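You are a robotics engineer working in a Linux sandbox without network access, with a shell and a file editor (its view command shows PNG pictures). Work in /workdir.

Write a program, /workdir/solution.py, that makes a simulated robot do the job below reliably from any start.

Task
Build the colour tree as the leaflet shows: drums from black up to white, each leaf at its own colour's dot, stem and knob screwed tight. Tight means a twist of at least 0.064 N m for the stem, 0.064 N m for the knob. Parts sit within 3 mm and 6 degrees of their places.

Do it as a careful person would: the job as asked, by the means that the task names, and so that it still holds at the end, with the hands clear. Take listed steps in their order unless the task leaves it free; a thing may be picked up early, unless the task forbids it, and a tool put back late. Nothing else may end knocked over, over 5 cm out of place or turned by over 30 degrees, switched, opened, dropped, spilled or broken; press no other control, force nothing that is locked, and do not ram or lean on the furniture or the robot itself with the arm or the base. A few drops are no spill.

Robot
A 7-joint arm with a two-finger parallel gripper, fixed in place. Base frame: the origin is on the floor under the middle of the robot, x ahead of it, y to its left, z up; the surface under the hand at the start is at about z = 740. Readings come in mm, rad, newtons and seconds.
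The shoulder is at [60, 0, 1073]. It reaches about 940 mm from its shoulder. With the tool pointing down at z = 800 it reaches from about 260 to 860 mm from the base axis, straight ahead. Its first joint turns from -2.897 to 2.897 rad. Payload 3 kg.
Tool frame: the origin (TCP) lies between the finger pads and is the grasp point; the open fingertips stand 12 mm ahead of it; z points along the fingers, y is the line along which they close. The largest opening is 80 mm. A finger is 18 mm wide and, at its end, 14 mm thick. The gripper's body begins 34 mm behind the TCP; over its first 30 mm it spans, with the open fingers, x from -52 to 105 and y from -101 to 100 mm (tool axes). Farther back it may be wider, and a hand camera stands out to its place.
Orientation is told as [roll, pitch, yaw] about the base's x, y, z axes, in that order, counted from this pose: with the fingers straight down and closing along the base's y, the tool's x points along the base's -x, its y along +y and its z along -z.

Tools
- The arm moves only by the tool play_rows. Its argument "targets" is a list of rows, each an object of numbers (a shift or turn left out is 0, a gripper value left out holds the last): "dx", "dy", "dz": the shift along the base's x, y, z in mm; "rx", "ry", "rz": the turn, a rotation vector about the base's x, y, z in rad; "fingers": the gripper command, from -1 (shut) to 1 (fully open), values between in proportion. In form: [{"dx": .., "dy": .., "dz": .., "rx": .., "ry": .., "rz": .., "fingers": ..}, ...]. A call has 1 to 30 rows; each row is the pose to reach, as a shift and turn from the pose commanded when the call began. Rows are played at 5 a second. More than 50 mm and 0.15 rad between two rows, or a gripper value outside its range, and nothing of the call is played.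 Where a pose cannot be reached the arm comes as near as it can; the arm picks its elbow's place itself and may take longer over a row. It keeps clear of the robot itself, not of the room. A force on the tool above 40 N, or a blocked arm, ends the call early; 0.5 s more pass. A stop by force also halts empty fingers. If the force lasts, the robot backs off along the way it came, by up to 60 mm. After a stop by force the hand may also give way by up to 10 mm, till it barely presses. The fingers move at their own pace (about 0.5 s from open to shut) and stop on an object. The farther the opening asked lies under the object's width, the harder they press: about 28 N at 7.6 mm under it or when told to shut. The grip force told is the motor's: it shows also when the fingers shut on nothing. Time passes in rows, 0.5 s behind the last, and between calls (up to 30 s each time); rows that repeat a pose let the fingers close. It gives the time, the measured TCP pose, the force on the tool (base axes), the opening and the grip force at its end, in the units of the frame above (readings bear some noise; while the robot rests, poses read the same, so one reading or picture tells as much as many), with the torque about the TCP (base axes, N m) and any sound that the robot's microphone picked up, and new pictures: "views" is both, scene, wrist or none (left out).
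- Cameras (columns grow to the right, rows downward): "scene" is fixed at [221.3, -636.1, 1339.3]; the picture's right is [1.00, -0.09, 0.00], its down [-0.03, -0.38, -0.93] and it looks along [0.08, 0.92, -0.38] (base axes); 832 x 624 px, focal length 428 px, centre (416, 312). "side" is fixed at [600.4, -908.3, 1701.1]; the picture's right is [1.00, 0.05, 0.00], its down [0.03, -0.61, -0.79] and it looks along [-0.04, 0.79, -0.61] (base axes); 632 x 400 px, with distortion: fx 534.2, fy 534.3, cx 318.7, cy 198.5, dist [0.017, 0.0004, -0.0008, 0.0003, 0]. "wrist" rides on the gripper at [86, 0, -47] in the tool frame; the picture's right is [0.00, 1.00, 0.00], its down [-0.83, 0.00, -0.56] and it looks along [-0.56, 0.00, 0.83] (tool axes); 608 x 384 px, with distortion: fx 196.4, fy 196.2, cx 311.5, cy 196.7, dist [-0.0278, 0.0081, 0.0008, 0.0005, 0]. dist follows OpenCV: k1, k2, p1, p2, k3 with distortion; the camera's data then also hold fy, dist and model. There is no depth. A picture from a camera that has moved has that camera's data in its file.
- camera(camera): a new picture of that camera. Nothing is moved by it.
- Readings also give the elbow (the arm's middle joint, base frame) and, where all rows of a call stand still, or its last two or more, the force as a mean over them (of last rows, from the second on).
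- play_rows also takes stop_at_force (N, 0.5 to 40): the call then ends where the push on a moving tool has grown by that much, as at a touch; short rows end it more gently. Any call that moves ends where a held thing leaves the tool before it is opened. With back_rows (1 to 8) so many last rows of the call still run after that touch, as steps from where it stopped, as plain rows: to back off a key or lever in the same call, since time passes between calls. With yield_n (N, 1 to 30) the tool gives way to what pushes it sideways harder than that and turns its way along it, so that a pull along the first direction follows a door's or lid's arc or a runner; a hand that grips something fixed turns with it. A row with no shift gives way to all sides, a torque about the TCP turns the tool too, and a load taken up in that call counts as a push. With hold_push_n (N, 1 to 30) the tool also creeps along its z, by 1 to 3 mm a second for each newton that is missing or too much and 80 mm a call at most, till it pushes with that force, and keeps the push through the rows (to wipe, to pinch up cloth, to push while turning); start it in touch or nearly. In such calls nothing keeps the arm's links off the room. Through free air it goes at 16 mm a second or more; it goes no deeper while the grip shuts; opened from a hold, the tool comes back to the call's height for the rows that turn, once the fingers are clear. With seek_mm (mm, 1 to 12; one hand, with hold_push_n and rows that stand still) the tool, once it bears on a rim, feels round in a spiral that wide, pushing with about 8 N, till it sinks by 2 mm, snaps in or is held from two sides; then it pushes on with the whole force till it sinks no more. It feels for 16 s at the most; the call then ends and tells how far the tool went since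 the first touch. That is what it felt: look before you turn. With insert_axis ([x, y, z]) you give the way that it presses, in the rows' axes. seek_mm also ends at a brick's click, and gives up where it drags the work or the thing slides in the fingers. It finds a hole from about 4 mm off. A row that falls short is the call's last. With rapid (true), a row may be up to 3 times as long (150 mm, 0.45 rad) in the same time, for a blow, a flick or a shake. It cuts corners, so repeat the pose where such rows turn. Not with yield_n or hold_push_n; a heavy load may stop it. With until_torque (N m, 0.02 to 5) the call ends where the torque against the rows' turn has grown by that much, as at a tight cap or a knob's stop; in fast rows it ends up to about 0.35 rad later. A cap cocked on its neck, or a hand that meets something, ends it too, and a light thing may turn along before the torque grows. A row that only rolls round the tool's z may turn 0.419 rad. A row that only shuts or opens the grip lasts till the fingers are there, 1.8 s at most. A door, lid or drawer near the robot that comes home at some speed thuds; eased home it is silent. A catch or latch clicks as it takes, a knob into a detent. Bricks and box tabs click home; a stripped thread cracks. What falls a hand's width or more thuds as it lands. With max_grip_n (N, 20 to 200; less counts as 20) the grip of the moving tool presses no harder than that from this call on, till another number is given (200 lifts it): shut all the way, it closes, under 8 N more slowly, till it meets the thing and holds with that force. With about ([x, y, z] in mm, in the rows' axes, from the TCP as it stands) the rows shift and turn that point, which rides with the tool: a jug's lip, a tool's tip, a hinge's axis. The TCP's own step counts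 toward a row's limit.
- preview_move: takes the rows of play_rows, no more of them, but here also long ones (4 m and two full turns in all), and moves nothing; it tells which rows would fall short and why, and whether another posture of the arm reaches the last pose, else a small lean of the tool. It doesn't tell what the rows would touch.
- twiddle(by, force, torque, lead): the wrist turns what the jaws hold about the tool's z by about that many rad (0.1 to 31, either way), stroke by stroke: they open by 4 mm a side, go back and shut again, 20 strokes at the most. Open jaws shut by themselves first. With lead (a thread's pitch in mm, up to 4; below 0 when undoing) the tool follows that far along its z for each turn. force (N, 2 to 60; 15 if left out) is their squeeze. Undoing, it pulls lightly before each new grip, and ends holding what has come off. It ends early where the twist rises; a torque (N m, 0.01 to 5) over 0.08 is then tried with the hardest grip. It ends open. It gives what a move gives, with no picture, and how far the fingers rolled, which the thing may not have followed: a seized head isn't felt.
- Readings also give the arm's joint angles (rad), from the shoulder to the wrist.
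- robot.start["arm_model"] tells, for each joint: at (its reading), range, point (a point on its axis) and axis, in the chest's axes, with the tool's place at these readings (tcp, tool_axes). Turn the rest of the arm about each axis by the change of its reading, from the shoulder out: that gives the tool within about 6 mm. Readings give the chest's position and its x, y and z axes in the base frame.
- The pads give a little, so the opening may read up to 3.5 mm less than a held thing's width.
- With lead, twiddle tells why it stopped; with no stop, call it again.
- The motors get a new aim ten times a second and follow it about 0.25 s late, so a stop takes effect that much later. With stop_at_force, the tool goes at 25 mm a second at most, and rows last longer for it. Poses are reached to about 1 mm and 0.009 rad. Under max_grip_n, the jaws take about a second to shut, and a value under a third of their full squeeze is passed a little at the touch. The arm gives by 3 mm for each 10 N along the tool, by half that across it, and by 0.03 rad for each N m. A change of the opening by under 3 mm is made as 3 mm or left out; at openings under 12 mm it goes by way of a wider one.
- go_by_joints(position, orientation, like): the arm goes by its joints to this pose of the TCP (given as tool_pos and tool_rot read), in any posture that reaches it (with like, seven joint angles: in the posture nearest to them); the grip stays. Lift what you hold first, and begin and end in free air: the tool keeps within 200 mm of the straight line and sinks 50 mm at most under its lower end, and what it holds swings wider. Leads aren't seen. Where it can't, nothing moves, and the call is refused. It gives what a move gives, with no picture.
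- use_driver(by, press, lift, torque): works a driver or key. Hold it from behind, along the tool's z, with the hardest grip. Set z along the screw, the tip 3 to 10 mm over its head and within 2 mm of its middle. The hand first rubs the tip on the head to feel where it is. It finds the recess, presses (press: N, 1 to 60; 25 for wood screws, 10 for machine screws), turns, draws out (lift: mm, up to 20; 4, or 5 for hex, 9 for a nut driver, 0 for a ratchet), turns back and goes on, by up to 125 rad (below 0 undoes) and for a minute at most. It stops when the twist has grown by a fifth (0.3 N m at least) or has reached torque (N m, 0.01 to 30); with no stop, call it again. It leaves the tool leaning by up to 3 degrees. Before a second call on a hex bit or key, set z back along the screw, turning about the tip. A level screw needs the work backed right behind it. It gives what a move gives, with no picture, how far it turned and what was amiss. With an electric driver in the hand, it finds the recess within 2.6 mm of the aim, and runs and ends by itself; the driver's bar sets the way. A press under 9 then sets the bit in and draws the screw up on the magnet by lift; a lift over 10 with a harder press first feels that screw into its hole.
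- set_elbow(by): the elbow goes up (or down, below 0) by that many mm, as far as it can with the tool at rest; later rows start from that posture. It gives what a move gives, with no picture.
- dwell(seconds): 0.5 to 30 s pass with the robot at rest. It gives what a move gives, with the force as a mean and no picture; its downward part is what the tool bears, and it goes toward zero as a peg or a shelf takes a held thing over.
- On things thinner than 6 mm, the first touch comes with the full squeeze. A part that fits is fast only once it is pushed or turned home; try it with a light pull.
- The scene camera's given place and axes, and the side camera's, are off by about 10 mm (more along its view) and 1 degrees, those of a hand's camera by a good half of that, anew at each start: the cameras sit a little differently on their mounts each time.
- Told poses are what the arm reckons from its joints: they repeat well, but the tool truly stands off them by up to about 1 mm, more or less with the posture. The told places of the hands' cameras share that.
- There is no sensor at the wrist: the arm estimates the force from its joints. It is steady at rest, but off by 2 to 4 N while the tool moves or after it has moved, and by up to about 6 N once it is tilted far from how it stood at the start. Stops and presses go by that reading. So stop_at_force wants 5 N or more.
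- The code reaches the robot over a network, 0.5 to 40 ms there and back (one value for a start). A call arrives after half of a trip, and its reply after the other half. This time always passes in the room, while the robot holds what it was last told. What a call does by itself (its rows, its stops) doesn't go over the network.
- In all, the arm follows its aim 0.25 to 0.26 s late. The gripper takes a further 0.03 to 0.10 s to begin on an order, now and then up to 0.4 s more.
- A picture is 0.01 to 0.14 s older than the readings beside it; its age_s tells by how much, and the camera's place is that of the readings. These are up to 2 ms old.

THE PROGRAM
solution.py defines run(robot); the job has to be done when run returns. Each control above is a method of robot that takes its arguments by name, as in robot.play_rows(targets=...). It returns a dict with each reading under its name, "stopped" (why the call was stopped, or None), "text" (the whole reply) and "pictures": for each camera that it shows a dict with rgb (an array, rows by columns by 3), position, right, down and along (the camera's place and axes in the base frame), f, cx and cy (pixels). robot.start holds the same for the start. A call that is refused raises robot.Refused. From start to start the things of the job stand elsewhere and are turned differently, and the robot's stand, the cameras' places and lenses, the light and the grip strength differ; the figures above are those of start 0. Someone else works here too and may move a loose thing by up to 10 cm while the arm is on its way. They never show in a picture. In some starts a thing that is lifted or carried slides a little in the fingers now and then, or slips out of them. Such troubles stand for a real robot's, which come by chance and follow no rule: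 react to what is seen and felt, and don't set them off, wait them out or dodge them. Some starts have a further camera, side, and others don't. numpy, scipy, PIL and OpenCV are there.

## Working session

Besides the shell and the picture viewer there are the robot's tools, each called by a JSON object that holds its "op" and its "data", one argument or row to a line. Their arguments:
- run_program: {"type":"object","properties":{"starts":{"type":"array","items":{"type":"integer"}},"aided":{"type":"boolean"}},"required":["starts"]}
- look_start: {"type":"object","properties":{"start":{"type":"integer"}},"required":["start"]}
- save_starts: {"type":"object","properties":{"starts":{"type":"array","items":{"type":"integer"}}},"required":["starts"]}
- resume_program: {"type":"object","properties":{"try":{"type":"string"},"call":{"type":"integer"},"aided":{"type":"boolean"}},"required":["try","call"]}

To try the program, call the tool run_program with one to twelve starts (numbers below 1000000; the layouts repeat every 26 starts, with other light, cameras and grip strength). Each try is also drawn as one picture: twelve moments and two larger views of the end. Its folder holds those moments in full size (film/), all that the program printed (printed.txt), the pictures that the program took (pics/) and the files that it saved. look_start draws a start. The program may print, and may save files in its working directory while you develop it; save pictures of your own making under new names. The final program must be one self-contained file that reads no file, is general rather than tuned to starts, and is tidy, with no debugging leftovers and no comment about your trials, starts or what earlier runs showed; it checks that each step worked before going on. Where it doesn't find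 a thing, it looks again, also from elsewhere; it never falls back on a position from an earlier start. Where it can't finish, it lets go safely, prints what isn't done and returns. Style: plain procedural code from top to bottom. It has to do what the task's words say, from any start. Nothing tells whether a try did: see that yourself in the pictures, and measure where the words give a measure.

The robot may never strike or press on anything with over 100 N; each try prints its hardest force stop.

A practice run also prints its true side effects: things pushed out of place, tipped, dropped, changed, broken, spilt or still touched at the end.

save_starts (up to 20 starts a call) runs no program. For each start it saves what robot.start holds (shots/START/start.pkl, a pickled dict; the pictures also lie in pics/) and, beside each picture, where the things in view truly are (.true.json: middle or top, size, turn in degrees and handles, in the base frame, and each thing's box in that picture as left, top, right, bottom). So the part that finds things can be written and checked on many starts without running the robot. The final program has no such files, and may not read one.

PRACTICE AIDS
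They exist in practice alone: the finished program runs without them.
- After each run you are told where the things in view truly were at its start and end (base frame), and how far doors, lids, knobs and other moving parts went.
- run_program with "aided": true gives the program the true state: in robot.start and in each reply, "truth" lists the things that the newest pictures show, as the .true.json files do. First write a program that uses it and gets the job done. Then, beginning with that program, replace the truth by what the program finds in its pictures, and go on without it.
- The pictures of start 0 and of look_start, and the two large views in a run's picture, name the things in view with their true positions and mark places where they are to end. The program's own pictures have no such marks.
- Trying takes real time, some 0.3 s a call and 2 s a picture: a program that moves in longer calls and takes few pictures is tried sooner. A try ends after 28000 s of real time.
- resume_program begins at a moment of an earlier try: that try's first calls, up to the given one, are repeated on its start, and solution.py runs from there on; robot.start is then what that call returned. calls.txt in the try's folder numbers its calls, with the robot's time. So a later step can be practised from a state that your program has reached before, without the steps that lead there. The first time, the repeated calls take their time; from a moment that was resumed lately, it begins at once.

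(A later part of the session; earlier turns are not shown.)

View /workdir/v/a.png

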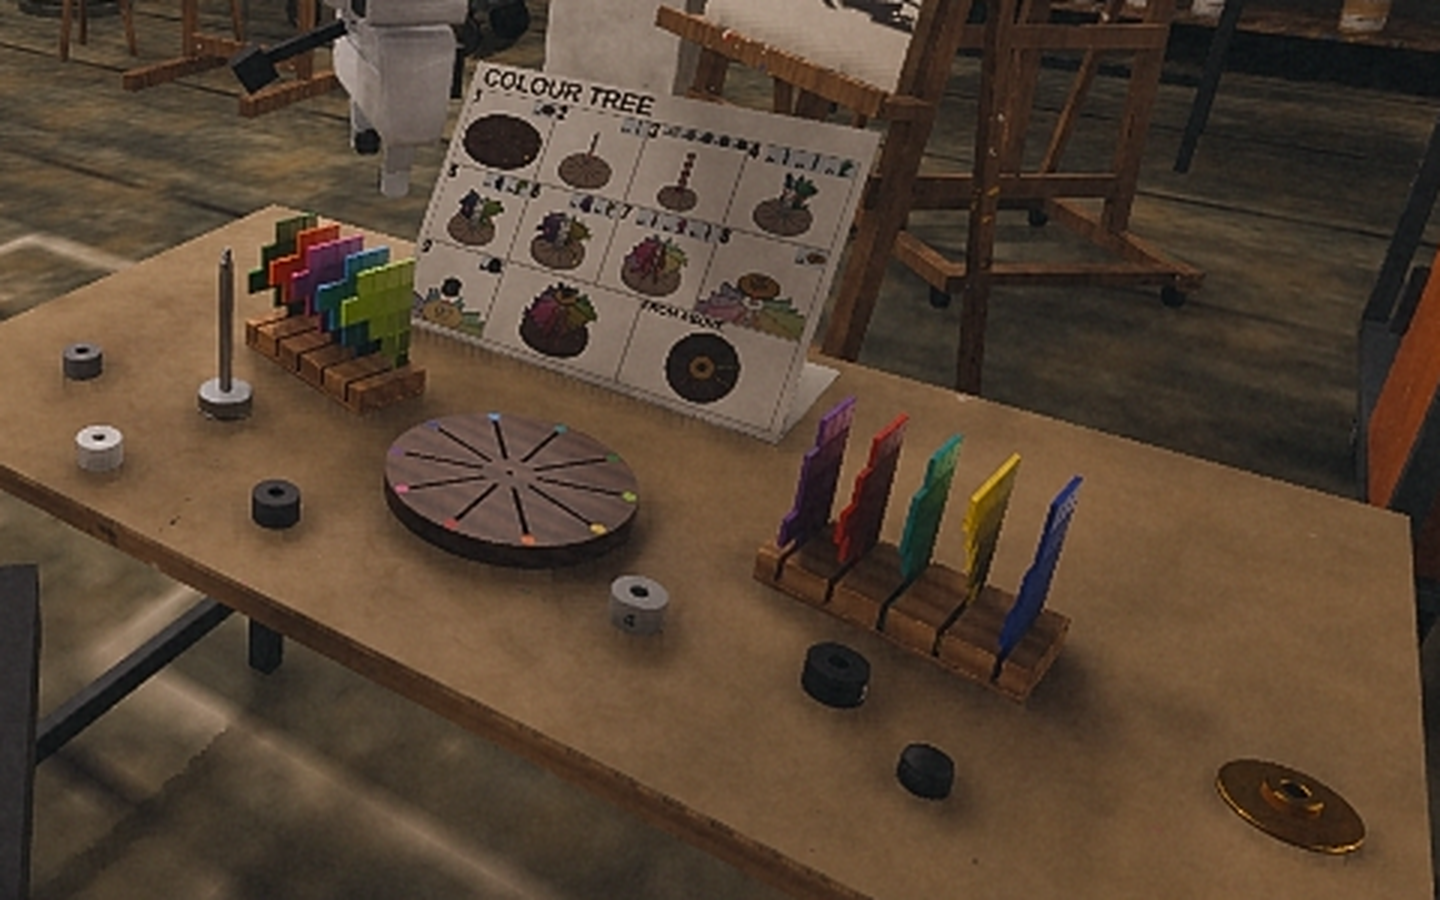

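View /workdir/v/b.png

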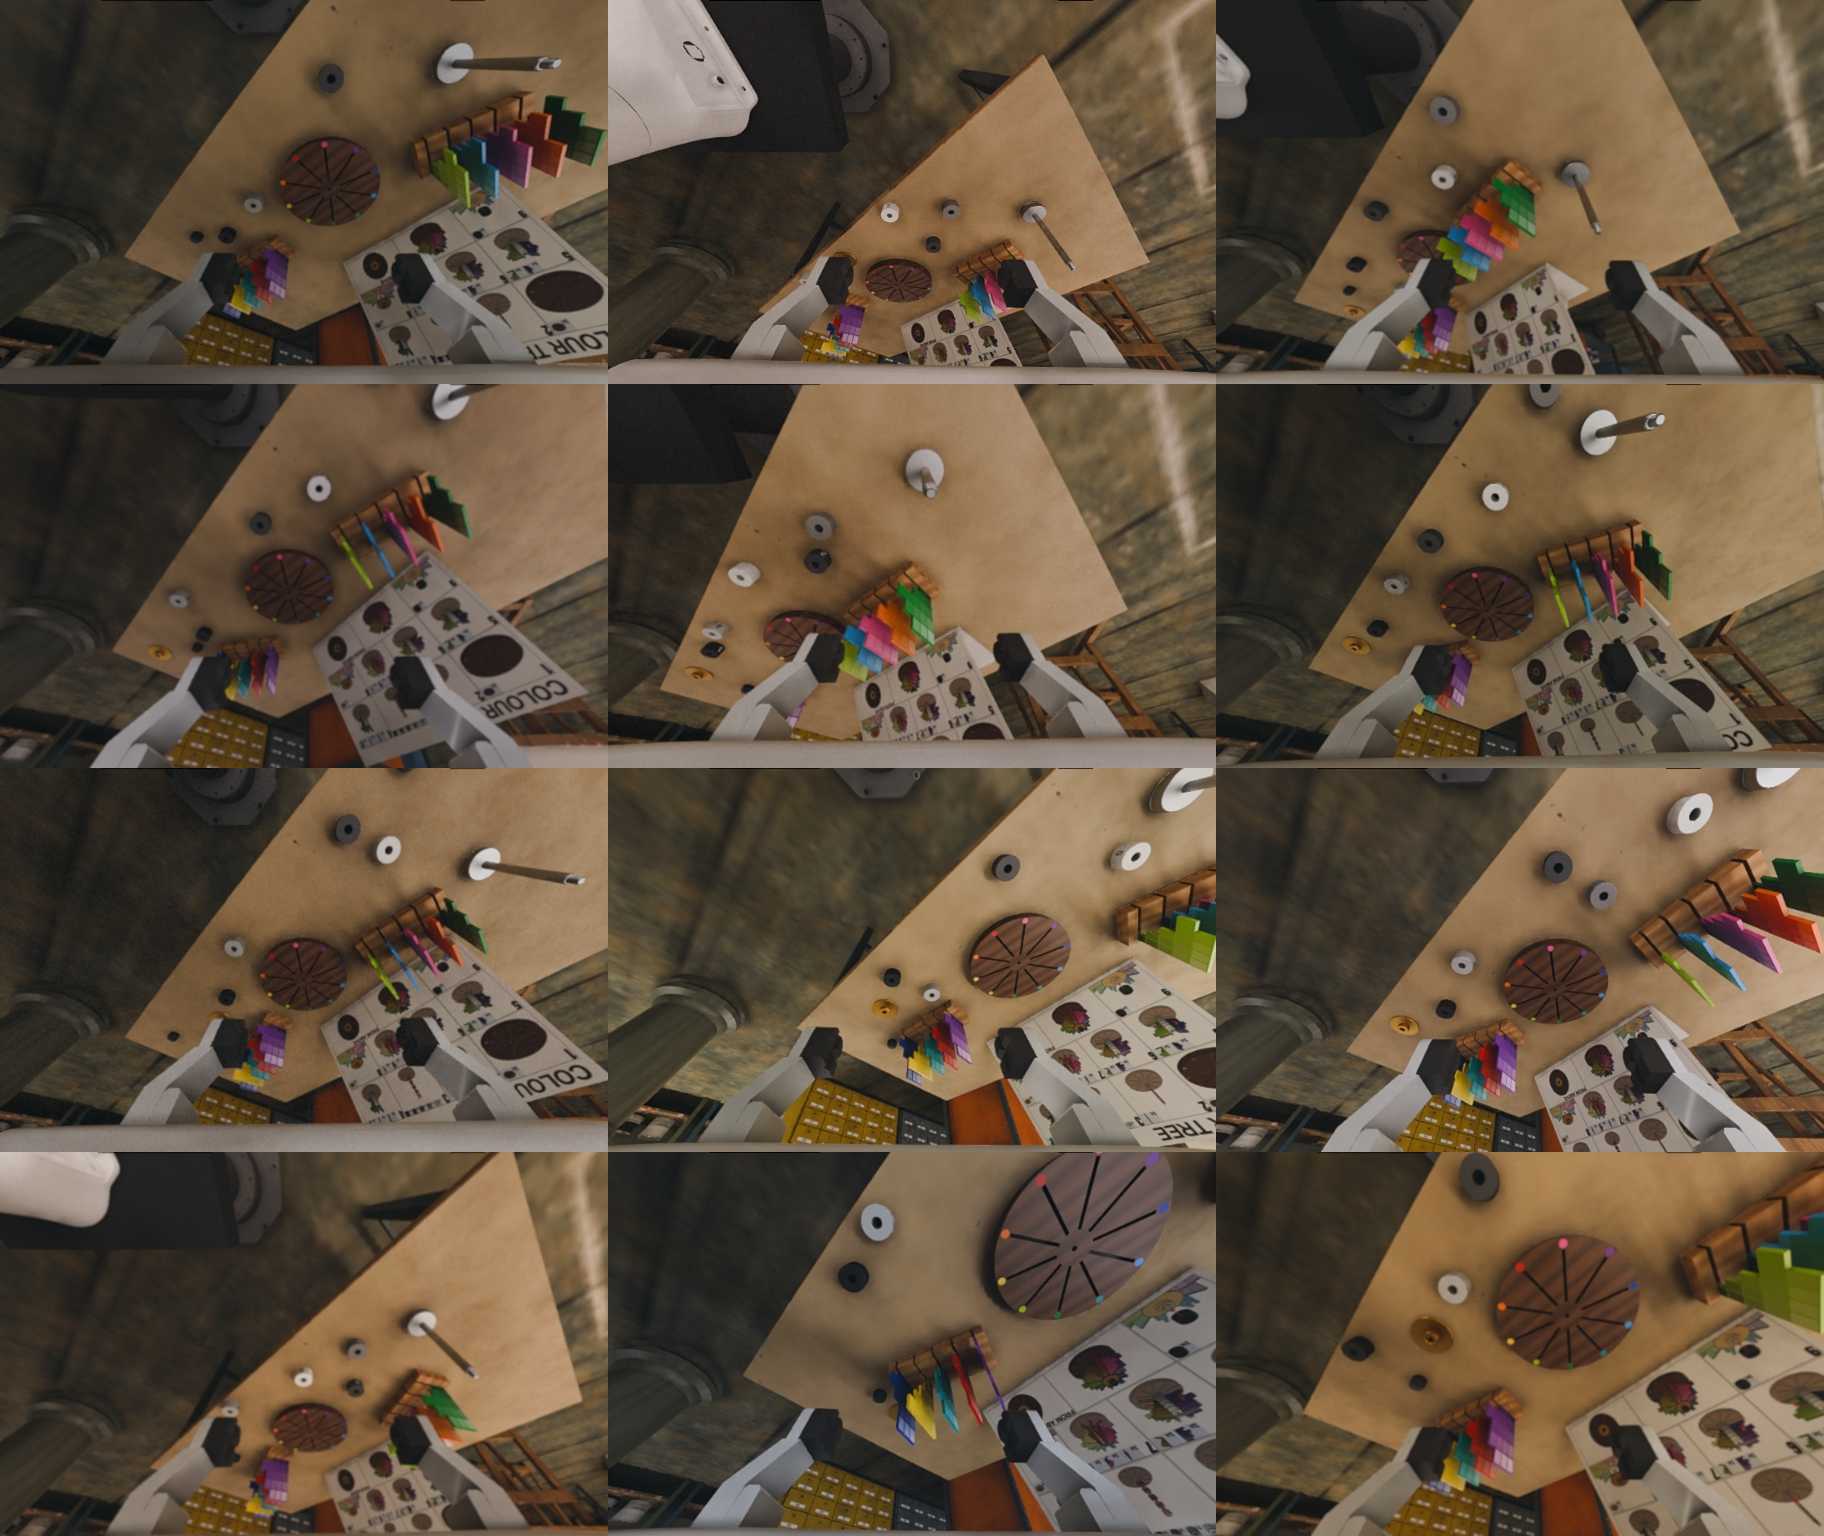

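{"op": "look_start", "data": {
  "start": 25
}}

```text
time_s: 0.0
tool_pos: [402.1, -51.7, 1045.7]
tool_rot: [0.0, 0.0, 0.002]
ft_force: [0.0, 0.0, 0.0]
wrist_torque: [0.0, 0.0, 0.0]
opening: 80.0
grip_force: 0.0
joint angles: [-0.131, -0.611, -0.019, 2.721, -0.012, 1.031, -0.141]
elbow: [-52.9, 12.8, 1378.9]
chest position: [0.0, -0.2, 1072.9]
chest axes: [[1.0, 0.0004, 0.0], [-0.0004, 1.0, 0.0], [0.0, 0.0, 1.0]]
pictures: runs/003_start25/pics/000_scene.png, runs/003_start25/pics/000_wrist.png, runs/003_start25/pics/000_side.png
```

```bash
cd /workdir; mkdir -p dev; cat > dev/geo.py <<'EOF'
import numpy as np, cv2, json, pickle, glob
from PIL import Image
def load(path):
    path=path.replace('.png','')
    c=json.load(open(path+'.json'))
    for k in ('position','right','down','along','dist'):
        if k in c: c[k]=np.array(c[k],float)
    c['rgb']=np.array(Image.open(path+'.png').convert('RGB'))
    return c
def axes(c): return np.array([c['right'],c['down'],c['along']],float)
def project(c,P):
    q=(np.asarray(P,float)-c['position'])@axes(c).T
    x=q[...,0]/q[...,2]; y=q[...,1]/q[...,2]
    k1,k2,p1,p2,k3=c.get('dist',np.zeros(5))
    r=x*x+y*y; g=1+r*(k1+r*(k2+r*k3))
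    xd=x*g+2*p1*x*y+p2*(r+2*x*x); yd=y*g+p1*(r+2*y*y)+2*p2*x*y
    return np.stack([c['cx']+c['f']*xd,c['cy']+c.get('fy',c['f'])*yd],-1)
def rays(c,uv):
    uv=np.asarray(uv,float)
    xd=(uv[...,0]-c['cx'])/c['f']; yd=(uv[...,1]-c['cy'])/c.get('fy',c['f'])
    k1,k2,p1,p2,k3=c.get('dist',np.zeros(5))
    x,y=xd.copy(),yd.copy()
    for _ in range(12):
        r=x*x+y*y; g=1+r*(k1+r*(k2+r*k3))
        x,y=(xd-2*p1*x*y-p2*(r+2*x*x))/g,(yd-p1*(r+2*y*y)-2*p2*x*y)/g
    return np.stack([x,y,np.ones_like(x)],-1)@axes(c)
def onplane(c,uv,z):
    d=rays(c,uv); t=(z-c['position'][2])/d[...,2]
    return c['position']+d*t[...,None]
def ortho(c,z,x0,x1,y0,y1,res=1.0):
    X,Y=np.meshgrid(np.arange(x0,x1,res),np.arange(y1,y0,-res))
    uv=project(c,np.stack([X,Y,np.full_like(X,z)],-1)).astype(np.float32)
    return cv2.remap(c['rgb'],uv[...,0],uv[...,1],cv2.INTER_CUBIC)
def truth(s):
    T={}
    for f in glob.glob(f'/workdir/shots/{s}/pics/*.true.json'):
        for t in json.load(open(f))['things']: T[t['name']]=t
    return T
def sheet(files,out,cols=3,scale=1,gamma=1):
    ims=[Image.open(f).convert('RGB') if isinstance(f,str) else Image.fromarray(f) for f in files]
    w=max(i.width for i in ims); h=max(i.height for i in ims)
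    w=int(w*scale);h=int(h*scale)
    W=Image.new('RGB',(w*cols,h*((len(ims)+cols-1)//cols)))
    for i,im in enumerate(ims): W.paste(im.resize((int(im.width*scale),int(im.height*scale)),Image.LANCZOS),(w*(i%cols),h*(i//cols)))
    if gamma!=1: W=Image.fromarray((255*(np.array(W)/255.)**gamma).astype(np.uint8))
    W.save(out)
EOF
python3 -c "
import sys; sys.path.insert(0,'dev')
from geo import *
c=load('shots/0/pics/000_scene')
for n,uv,z in [('base',(510,377),760),('stem',(415,351),755),('knob',(648,474),760),('leafletL',(477,327),740),('leafletR',(599,366),740)]:
    print(n,onplane(c,uv,z))
c=load('shots/0/pics/000_wrist')
for n,uv,z in [('base',(330,182),760),('stem',(455,62),755),('knob',(197,237),760),('dg',(331,78),764)]:
    print(n,onplane(c,uv,z))
sheet([ortho(load(f'shots/{s}/pics/000_scene'),750,-100,1200,-600,1000,2.5) for s in range(12)],'v/a.png',4,gamma=0.7)
sheet([ortho(load(f'shots/{s}/pics/000_side'),750,-100,1200,-600,1000,2.5) for s in range(12)],'v/b.png',4,gamma=0.7)
"
```

```text
base [553.68880962 303.8406509  760.        ]
stem [321.20863437 481.50620878 755.        ]
knob [706.89030138 -57.88152086 760.        ]
leafletL [549.58709952 666.23215653 740.        ]
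leafletR [832.99934073 371.63865702 740.        ]
base [536.6574794  273.94849629 760.        ]
stem [331.20675295 451.6827887  755.        ]
knob [695.32294351 -51.88043203 760.        ]
dg [353.04699779 265.66252578 764.        ]
```

View /workdir/v/a.png

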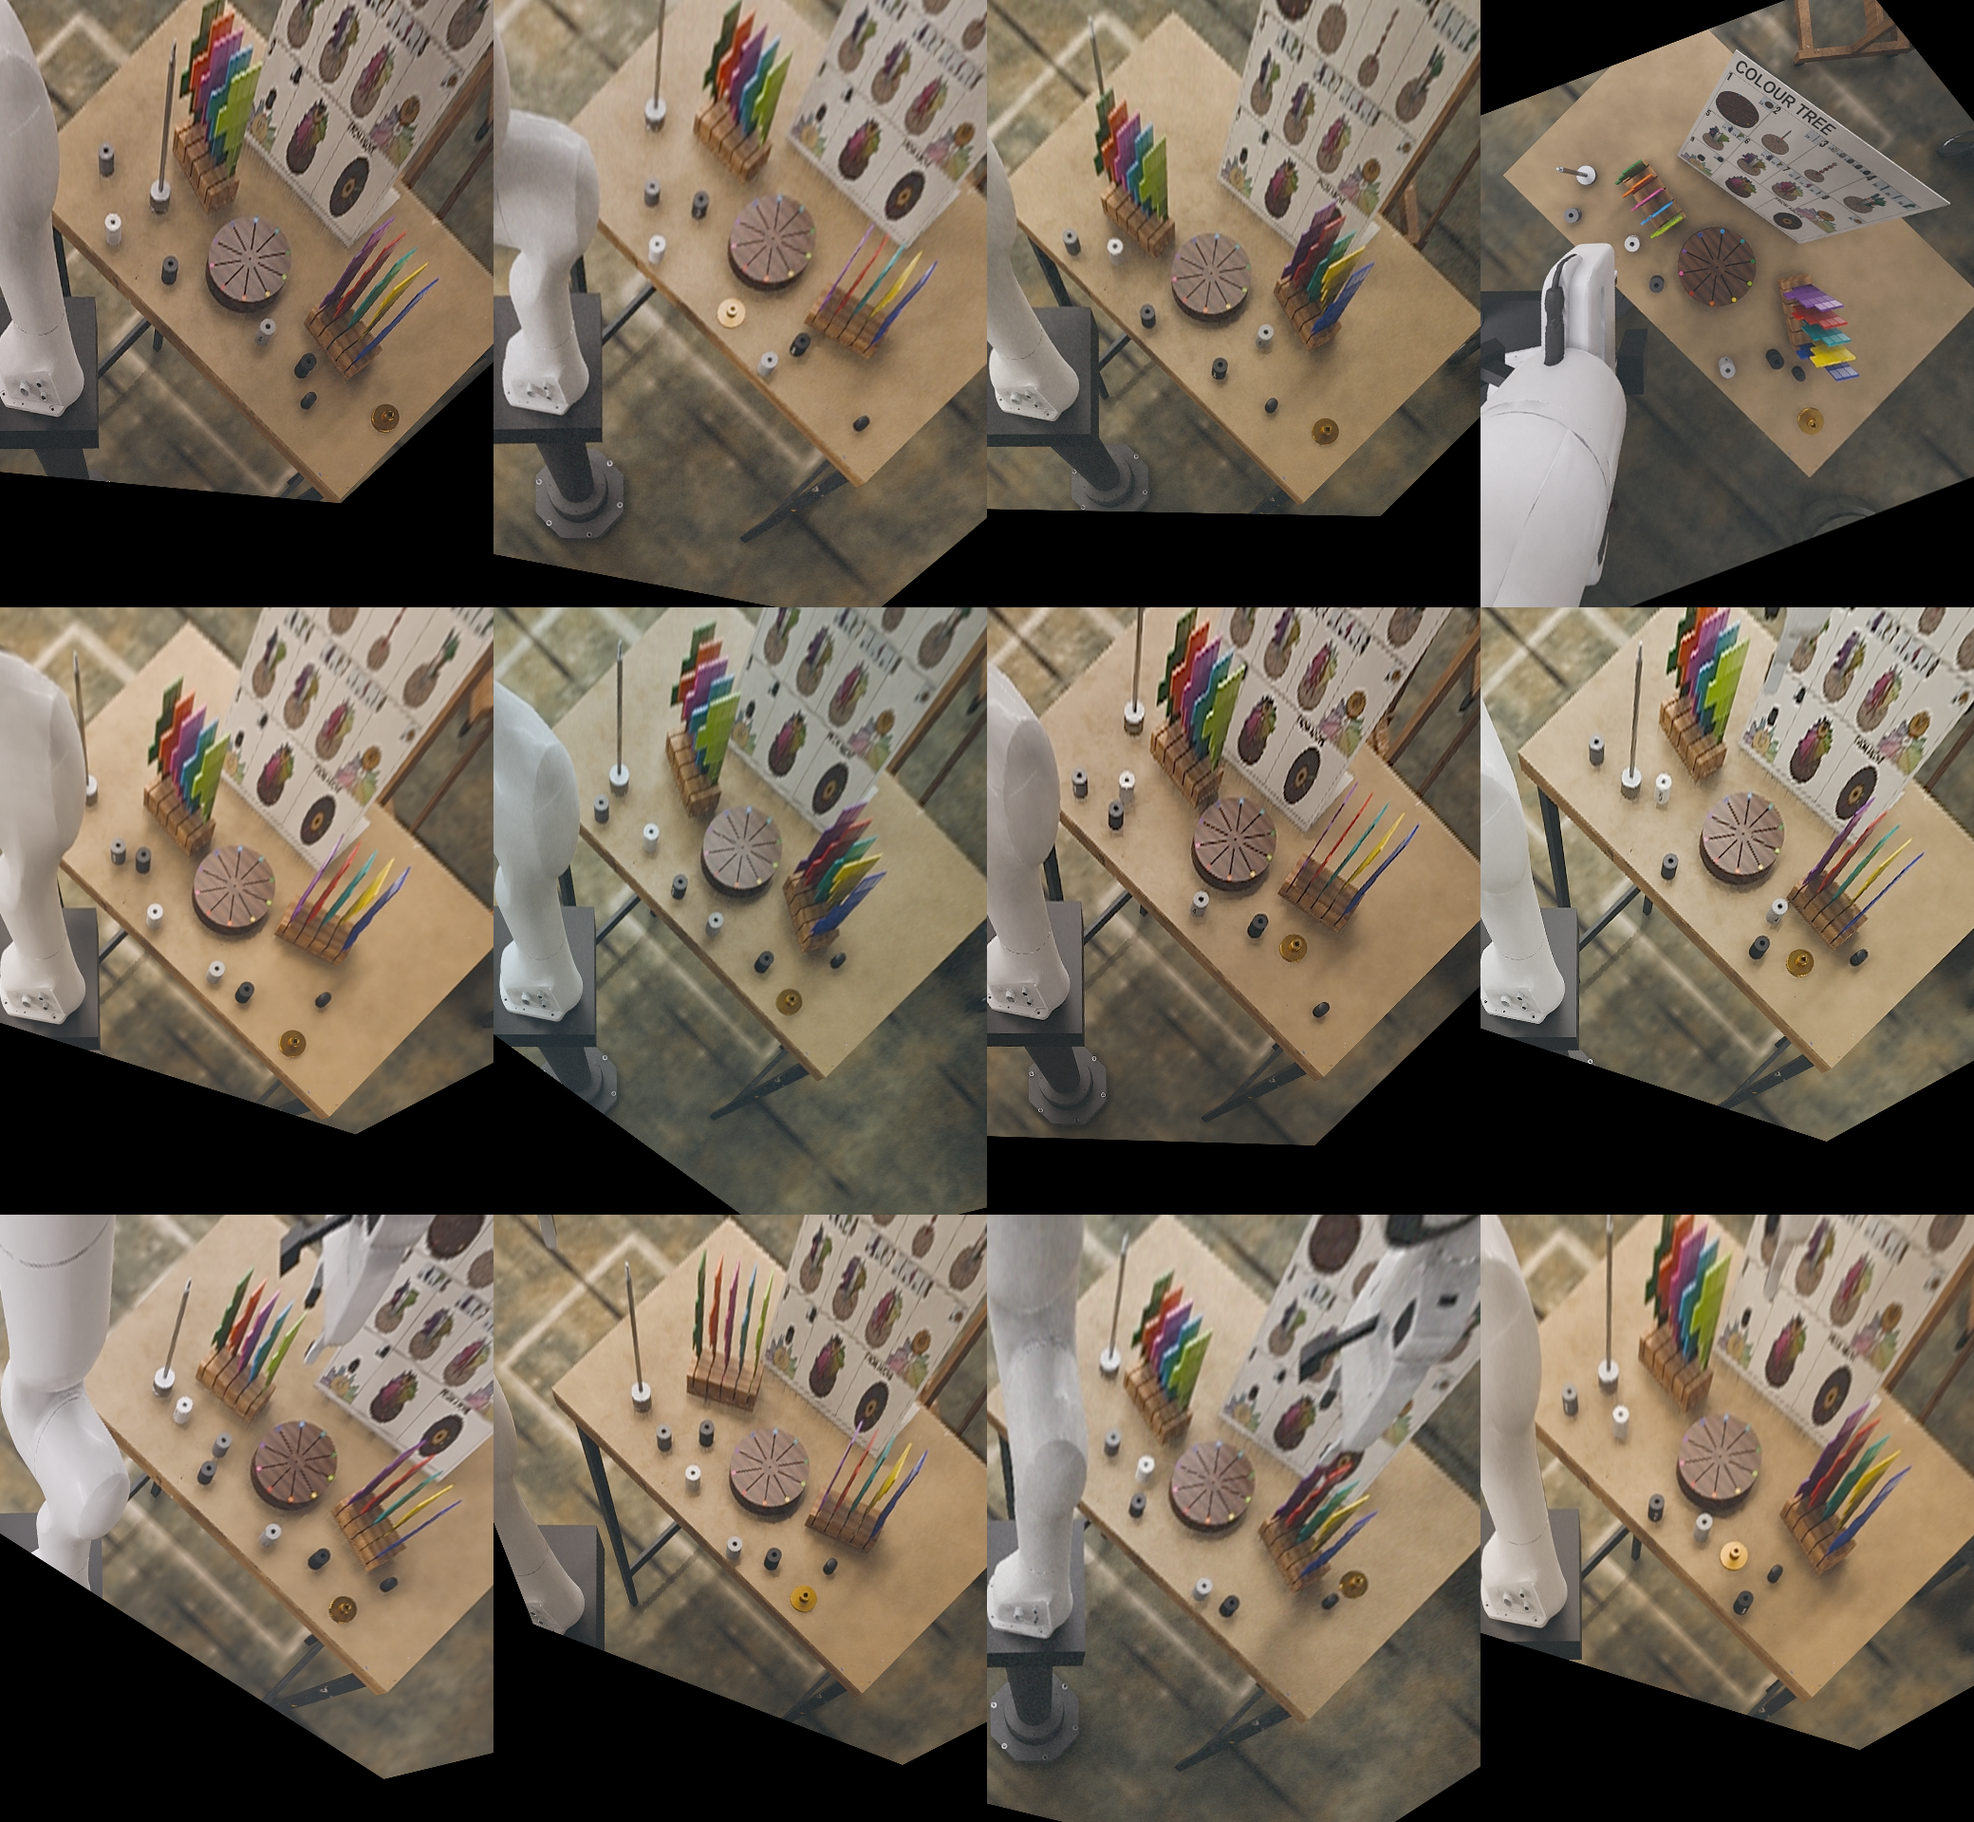

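```bash
cd /workdir; cat > dev/base.py <<'EOF'
import numpy as np, cv2, time
from scipy.spatial.transform import Rotation as Rot
R0=np.diag([-1.,1.,-1.])
def rot_of(r): return Rot.from_euler('xyz',r['tool_rot']).as_matrix()@R0
def down(yaw,pitch=0.,roll=0.): return Rot.from_euler('xyz',[roll,pitch,yaw]).as_matrix()@R0
class A: pass
S=A()
def init(robot):
    S.robot=robot; S.r=robot.start; S.p=np.array(S.r['tool_pos']); S.R=rot_of(S.r)
def show(tag,r):
    print(tag,'|',r['text'].replace('\n','; ')[:900])
def move(p,R=None,step=45.,astep=0.14,fingers=None,hold=0,**kw):
    p=np.array(p,float); R=S.R if R is None else R
    while True:
        d=p-S.p; w=Rot.from_matrix(R@S.R.T).as_rotvec()
        n=int(max(1,np.ceil(np.linalg.norm(d)/step),np.ceil(np.linalg.norm(w)/astep)))
        m=min(n,30-hold); rows=[]
        for i in list(range(1,m+1))+[m]*hold:
            a=i/n; row=dict(zip(('dx','dy','dz','rx','ry','rz'),map(float,np.r_[d*a,w*a])))
            if fingers is not None: row['fingers']=fingers
            rows.append(row)
        k=dict(kw)
        if m<n: k.pop('views',None)
        S.r=S.robot.play_rows(targets=rows,**k)
        S.p=S.p+d*m/n; S.R=Rot.from_rotvec(w*m/n).as_matrix()@S.R
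        if S.r['stopped']:
            S.p=np.array(S.r['tool_pos']); S.R=rot_of(S.r); break
        if m==n: break
    print('move',np.round(p,1),'err',np.round(np.array(S.r['tool_pos'])-p,1),np.round(Rot.from_matrix(rot_of(S.r)@R.T).as_rotvec(),3),'F',S.r['ft_force'],S.r['wrist_torque'],'op',S.r['opening'],S.r['grip_force'],'q',S.r['joint angles'],S.r['stopped'],'t',S.r['time_s'])
    return S.r
CAM=np.array([86.,0,-47.]); ALONG=np.array([-0.5615,0,0.8275])
def look(target,dist,yaw,pitch=0.,**kw):
    R=down(yaw,pitch); p=np.array(target,float)-R@(ALONG*dist+CAM)
    return move(p,R,views='wrist',hold=2,**kw)
EOF
cat > dev/e1.py <<'EOF'
def run(robot):
    init(robot)
    y=np.radians(45)
    look((705,530,880),260,y,-0.55)
    look((660,590,930),170,y,-0.55)
    look((760,490,930),170,y,-0.55)
    look((745,470,840),170,y,-0.45)
    move(S.p+[-60,-60,60])
    look((540,278,762),260,y,0.3)
    look((540,278,762),150,y,0.3)
    look((540,278,762),130,y,0.0)
    move(S.p+[0,0,150])
    look((700,-55,755),260,0,0.0)
    look((700,-55,755),135,0,0.0)
    move(S.p+[0,0,120])
    look((773,121,820),230,-0.5,0.0)
    move((600,150,1000),down(0.5))
    look((335,455,860),220,1.3,0.0)
    look((335,455,900),140,1.3,0.0)
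    show('end',S.r)
EOF
cat dev/base.py dev/e1.py > solution.py
```

```text
(no output)
```

{"op": "run_program", "data": {
  "starts": [0],
  "aided": true
}}

```text
start 0: the program ran to its end; ended at 29 s after 16 calls; force stops 0; side effects: none; picture: runs/004_start0/film.png
truly, at the start (base frame, mm): red colour leaf middle [773.0, 121.0, 813.0], turned -143.0 degrees; orange colour leaf middle [426.0, 558.0, 813.0], turned -152.0 degrees; yellow colour leaf middle [819.0, 60.0, 813.0], turned -143.0 degrees; lime colour leaf middle [480.0, 458.0, 813.0], turned -152.0 degrees; green colour leaf middle [408.0, 592.0, 813.0], turned -152.0 degrees; teal colour leaf middle [803.0, 95.0, 813.0], turned -143.0 degrees; light blue colour leaf middle [462.0, 491.0, 813.0], turned -152.0 degrees; dark blue colour leaf middle [842.0, 30.0, 813.0], turned -143.0 degrees; purple colour leaf middle [750.0, 151.0, 813.0], turned -143.0 degrees; pink colour leaf middle [444.0, 525.0, 813.0], turned -152.0 degrees; black drum middle [708.0, 22.0, 752.0], turned 30.0 degrees; dark grey drum middle [358.0, 266.0, 752.0], turned 98.0 degrees; mid grey drum middle [198.0, 544.0, 752.0], turned 73.0 degrees; pale grey drum middle [604.0, 108.0, 752.0], turned -38.0 degrees; white drum middle [214.0, 369.0, 752.0], turned -86.0 degrees; crown disc middle [930.0, -105.0, 747.0], turned 153.0 degrees
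truly, at the end (base frame, mm): red colour leaf middle [773.0, 121.0, 813.0], turned -143.0 degrees; orange colour leaf middle [426.0, 558.0, 813.0], turned -152.0 degrees; yellow colour leaf middle [819.0, 60.0, 813.0], turned -143.0 degrees; lime colour leaf middle [480.0, 458.0, 813.0], turned -152.0 degrees; green colour leaf middle [408.0, 592.0, 813.0], turned -152.0 degrees; teal colour leaf middle [803.0, 95.0, 813.0], turned -143.0 degrees; light blue colour leaf middle [462.0, 491.0, 813.0], turned -152.0 degrees; dark blue colour leaf middle [842.0, 30.0, 813.0], turned -143.0 degrees; purple colour leaf middle [750.0, 151.0, 813.0], turned -143.0 degrees; pink colour leaf middle [444.0, 525.0, 813.0], turned -152.0 degrees; black drum middle [708.0, 22.0, 752.0], turned 30.0 degrees; dark grey drum middle [358.0, 266.0, 752.0], turned 98.0 degrees; mid grey drum middle [198.0, 544.0, 752.0], turned 73.0 degrees; pale grey drum middle [604.0, 108.0, 752.0], turned -38.0 degrees; white drum middle [214.0, 369.0, 752.0], turned -86.0 degrees; crown disc middle [930.0, -105.0, 747.0], turned 153.0 degrees
err [-0.3 -0.3  0.1] [-0.002 -0.003  0.001] F [-0.9, 0.4, -1.1] [-0.02, 0.0, -0.02] op 80.2 0.0 q [0.438, 0.312, 0.113, 1.962, -0.117, 1.162, -0.173] None t 10.7
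move [557.3 295.3 835.2] err [-0.1 -0.3 -0.1] [-0.002 -0.003  0.001] F [-0.9, -0.5, -0.9] [0.13, -0.12, -0.06] op 80.2 0.0 q [0.485, 0.571, 0.073, 1.859, -0.131, 1.009, -0.145] None t 12.2
move [549.2 287.2 822.6] err [-0.1 -0.4  0.3] [ 0.001 -0.001  0.004] F [-1.0, 1.8, -1.5] [-0.17, -0.04, -0.06] op 80.2 0.1 q [0.421, 0.461, 0.103, 2.154, -0.089, 0.529, -0.197] None t 13.8
move [549.2 287.2 972.6] err [-0.6 -0.7 -0.6] [ 0.003 -0.003  0.004] F [-0.4, 0.3, -0.9] [0.04, 0.13, 0.01] op 80.2 0.1 q [0.393, 0.173, 0.141, 2.121, -0.03, 0.848, -0.237] None t 15.1
move [640.  -55.  923.2] err [-0.  -0.3 -0.2] [0.    0.002 0.   ] F [-0.6, 2.0, -0.3] [-0.12, -0.04, -0.07] op 80.2 0.0 q [0.052, 0.297, -0.152, 2.087, 0.065, 0.763, -0.14] None t 17.8
move [710.2 -55.  819.7] err [-0.2  0.1 -0.4] [ 0.002  0.002 -0.   ] F [0.0, 1.4, -2.8] [-0.16, 0.16, -0.07] op 80.2 0.1 q [0.023, 0.663, -0.115, 1.799, 0.112, 0.686, -0.155] None t 19.4
move [710.2 -55.  939.7] err [-0.6  0.1  0.3] [ 0.002 -0.     0.   ] F [0.5, 2.8, -3.0] [-0.28, 0.24, -0.1] op 80.2 0.0 q [0.037, 0.456, -0.134, 1.791, 0.077, 0.901, -0.133] None t 20.5
move [735.1 141.7 963.3] err [-0.5  0.3 -0.4] [-0.003 -0.001  0.001] F [-1.8, 0.0, -1.7] [0.13, -0.12, -0.1] op 80.2 0.0 q [0.353, 0.541, -0.175, 1.592, 0.103, 1.018, 0.648] None t 22.5
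move [ 600.  150. 1000.] err [-0.2 -0.2  0.3] [ 0.    -0.004  0.003] F [-1.0, 1.6, -0.1] [-0.04, -0.04, -0.11] op 80.2 0.1 q [0.309, 0.113, -0.038, 2.119, 0.003, 0.906, -0.234] None t 24.6
move [325.  418.8 995. ] err [-0.6  0.1 -0.1] [-0.001  0.002  0.002] F [1.2, 1.7, -0.9] [-0.08, 0.24, -0.12] op 80.2 0.0 q [0.665, -0.059, 0.34, 2.346, 0.028, 0.855, -0.316] None t 27.4
move [337.  462.1 968.8] err [-0.2 -0.3 -0.4] [-0.001  0.003 -0.   ] F [-0.5, 0.1, -1.7] [-0.02, -0.04, 0.0] op 80.2 0.0 q [0.677, 0.11, 0.356, 2.222, -0.049, 0.819, -0.236] None t 28.7
end | time_s: 28.7; tool_pos: [336.8, 461.8, 968.5]; tool_rot: [0.003, 0.002, 1.3]; ft_force: [-0.5, 0.1, -1.7]; mean force: [-0.39, 0.74, -1.5]; wrist_torque: [-0.02, -0.04, 0.0]; opening: 80.2; grip_force: 0.0; joint angles: [0.677, 0.11, 0.356, 2.222, -0.049, 0.819, -0.236]; elbow: [129.1, 91.9, 1379.2]; joints allow a turn about the tool's z of: [2.269, -4.014]; chest position: [0.1, -0.0, 1072.9]; chest axes: [[1.0, 0.0, 0.0], [0.0, 1.0, 0.0], [0.0, 0.0, 1.0]]
```

```bash
cd /workdir; ls -R runs/004_start0; cat runs/004_start0/calls.txt | cut -c1-200; cat runs/004_start0/printed.txt | head -5; python3 -c "
import sys; sys.path.insert(0,'dev')
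from geo import *
fs=sorted(glob.glob('runs/004_start0/pics/*wrist.png'))
print(fs)
ims=[np.array(Image.open(f).convert('RGB'))[::-1,::-1].copy() for f in fs]
sheet(ims[-12:-8] if len(ims)==12 else ims[1:5],'v/a.png',2,1.6,0.8)
sheet(ims[-8:],'v/b.png',3,1.0,0.8)
"
```

```text
runs/004_start0:
calls.txt
film
film.png
pics
printed.txt
solution.py

runs/004_start0/film:
00_0s.png
01_0s.png
02_6s.png
03_6s.png
04_12s.png
05_12s.png
06_18s.png
07_18s.png
08_25s.png
09_25s.png
10_29s.png
11_29s.png

runs/004_start0/pics:
000_scene.json
000_scene.png
000_side.json
000_side.png
000_wrist.json
000_wrist.png
001_wrist.json
001_wrist.png
002_wrist.json
002_wrist.png
003_wrist.json
003_wrist.png
005_wrist.json
005_wrist.png
007_wrist.json
007_wrist.png
008_wrist.json
008_wrist.png
010_wrist.json
010_wrist.png
012_wrist.json
012_wrist.png
014_wrist.json
014_wrist.png
016_wrist.json
016_wrist.png
019_wrist.json
019_wrist.png
020_wrist.json
020_wrist.png
1 2.4 s play_rows
2 4.1 s play_rows
3 5.9 s play_rows
4 7.2 s play_rows
5 8.5 s play_rows
6 10.7 s play_rows
7 12.2 s play_rows
8 13.8 s play_rows
9 15.1 s play_rows
10 17.8 s play_rows
11 19.4 s play_rows
12 20.5 s play_rows
13 22.5 s play_rows
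14 24.6 s play_rows
15 27.4 s play_rows
16 28.7 s play_rows
move [606.7 431.7 992. ] err [ 0.3 -0.1  0.2] [-0.002 -0.002 -0.002] F [-0.6, -0.9, -1.1] [0.16, 0.02, 0.04] op 80.2 0.1 q [0.518, 0.358, 0.157, 2.014, 0.059, 0.227, -0.188] None t 2.4
move [ 619.7  549.7 1004.9] err [-0.5  0.1 -0. ] [-0.001 -0.001 -0.001] F [-0.5, -0.4, -0.3] [0.15, 0.04, 0.04] op 80.2 0.1 q [0.724, 0.578, 0.059, 1.62, -0.063, 0.396, 0.031] None t 4.1
move [ 719.7  449.7 1004.9] err [0.1 0.  0.1] [-0.001 -0.001 -0.001] F [-1.9, 0.7, -0.5] [0.06, -0.03, -0.15] op 80.2 0.0 q [0.457, 0.628, 0.162, 1.536, 0.042, 0.443, -0.255] None t 5.9
move [710.2 435.2 920.2] err [ 0.2 -0.5 -0. ] [-0.002  0.002 -0.002] F [-1.7, 1.6, -1.9] [0.05, -0.1, -0.16] op 80.2 0.2 q [0.466, 0.721, 0.14, 1.564, 0.019, 0.426, -0.25] None t 7.2
move [650.2 375.2 980.2] err [-0.5 -0.5 -0.1] [-0.     0.    -0.001] F [-1.6, 1.3, -2.8] [0.04, -0.18, -0.05] op 80.2 0.0 q [0.372, 0.394, 0.199, 1.941, 0.079, 0.377, -0.311] None t 8.5
['runs/004_start0/pics/000_wrist.png', 'runs/004_start0/pics/001_wrist.png', 'runs/004_start0/pics/002_wrist.png', 'runs/004_start0/pics/003_wrist.png', 'runs/004_start0/pics/005_wrist.png', 'runs/004_start0/pics/007_wrist.png', 'runs/004_start0/pics/008_wrist.png', 'runs/004_start0/pics/010_wrist.png', 'runs/004_start0/pics/012_wrist.png', 'runs/004_start0/pics/014_wrist.png', 'runs/004_start0/pics/016_wrist.png', 'runs/004_start0/pics/019_wrist.png', 'runs/004_start0/pics/020_wrist.png']
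```

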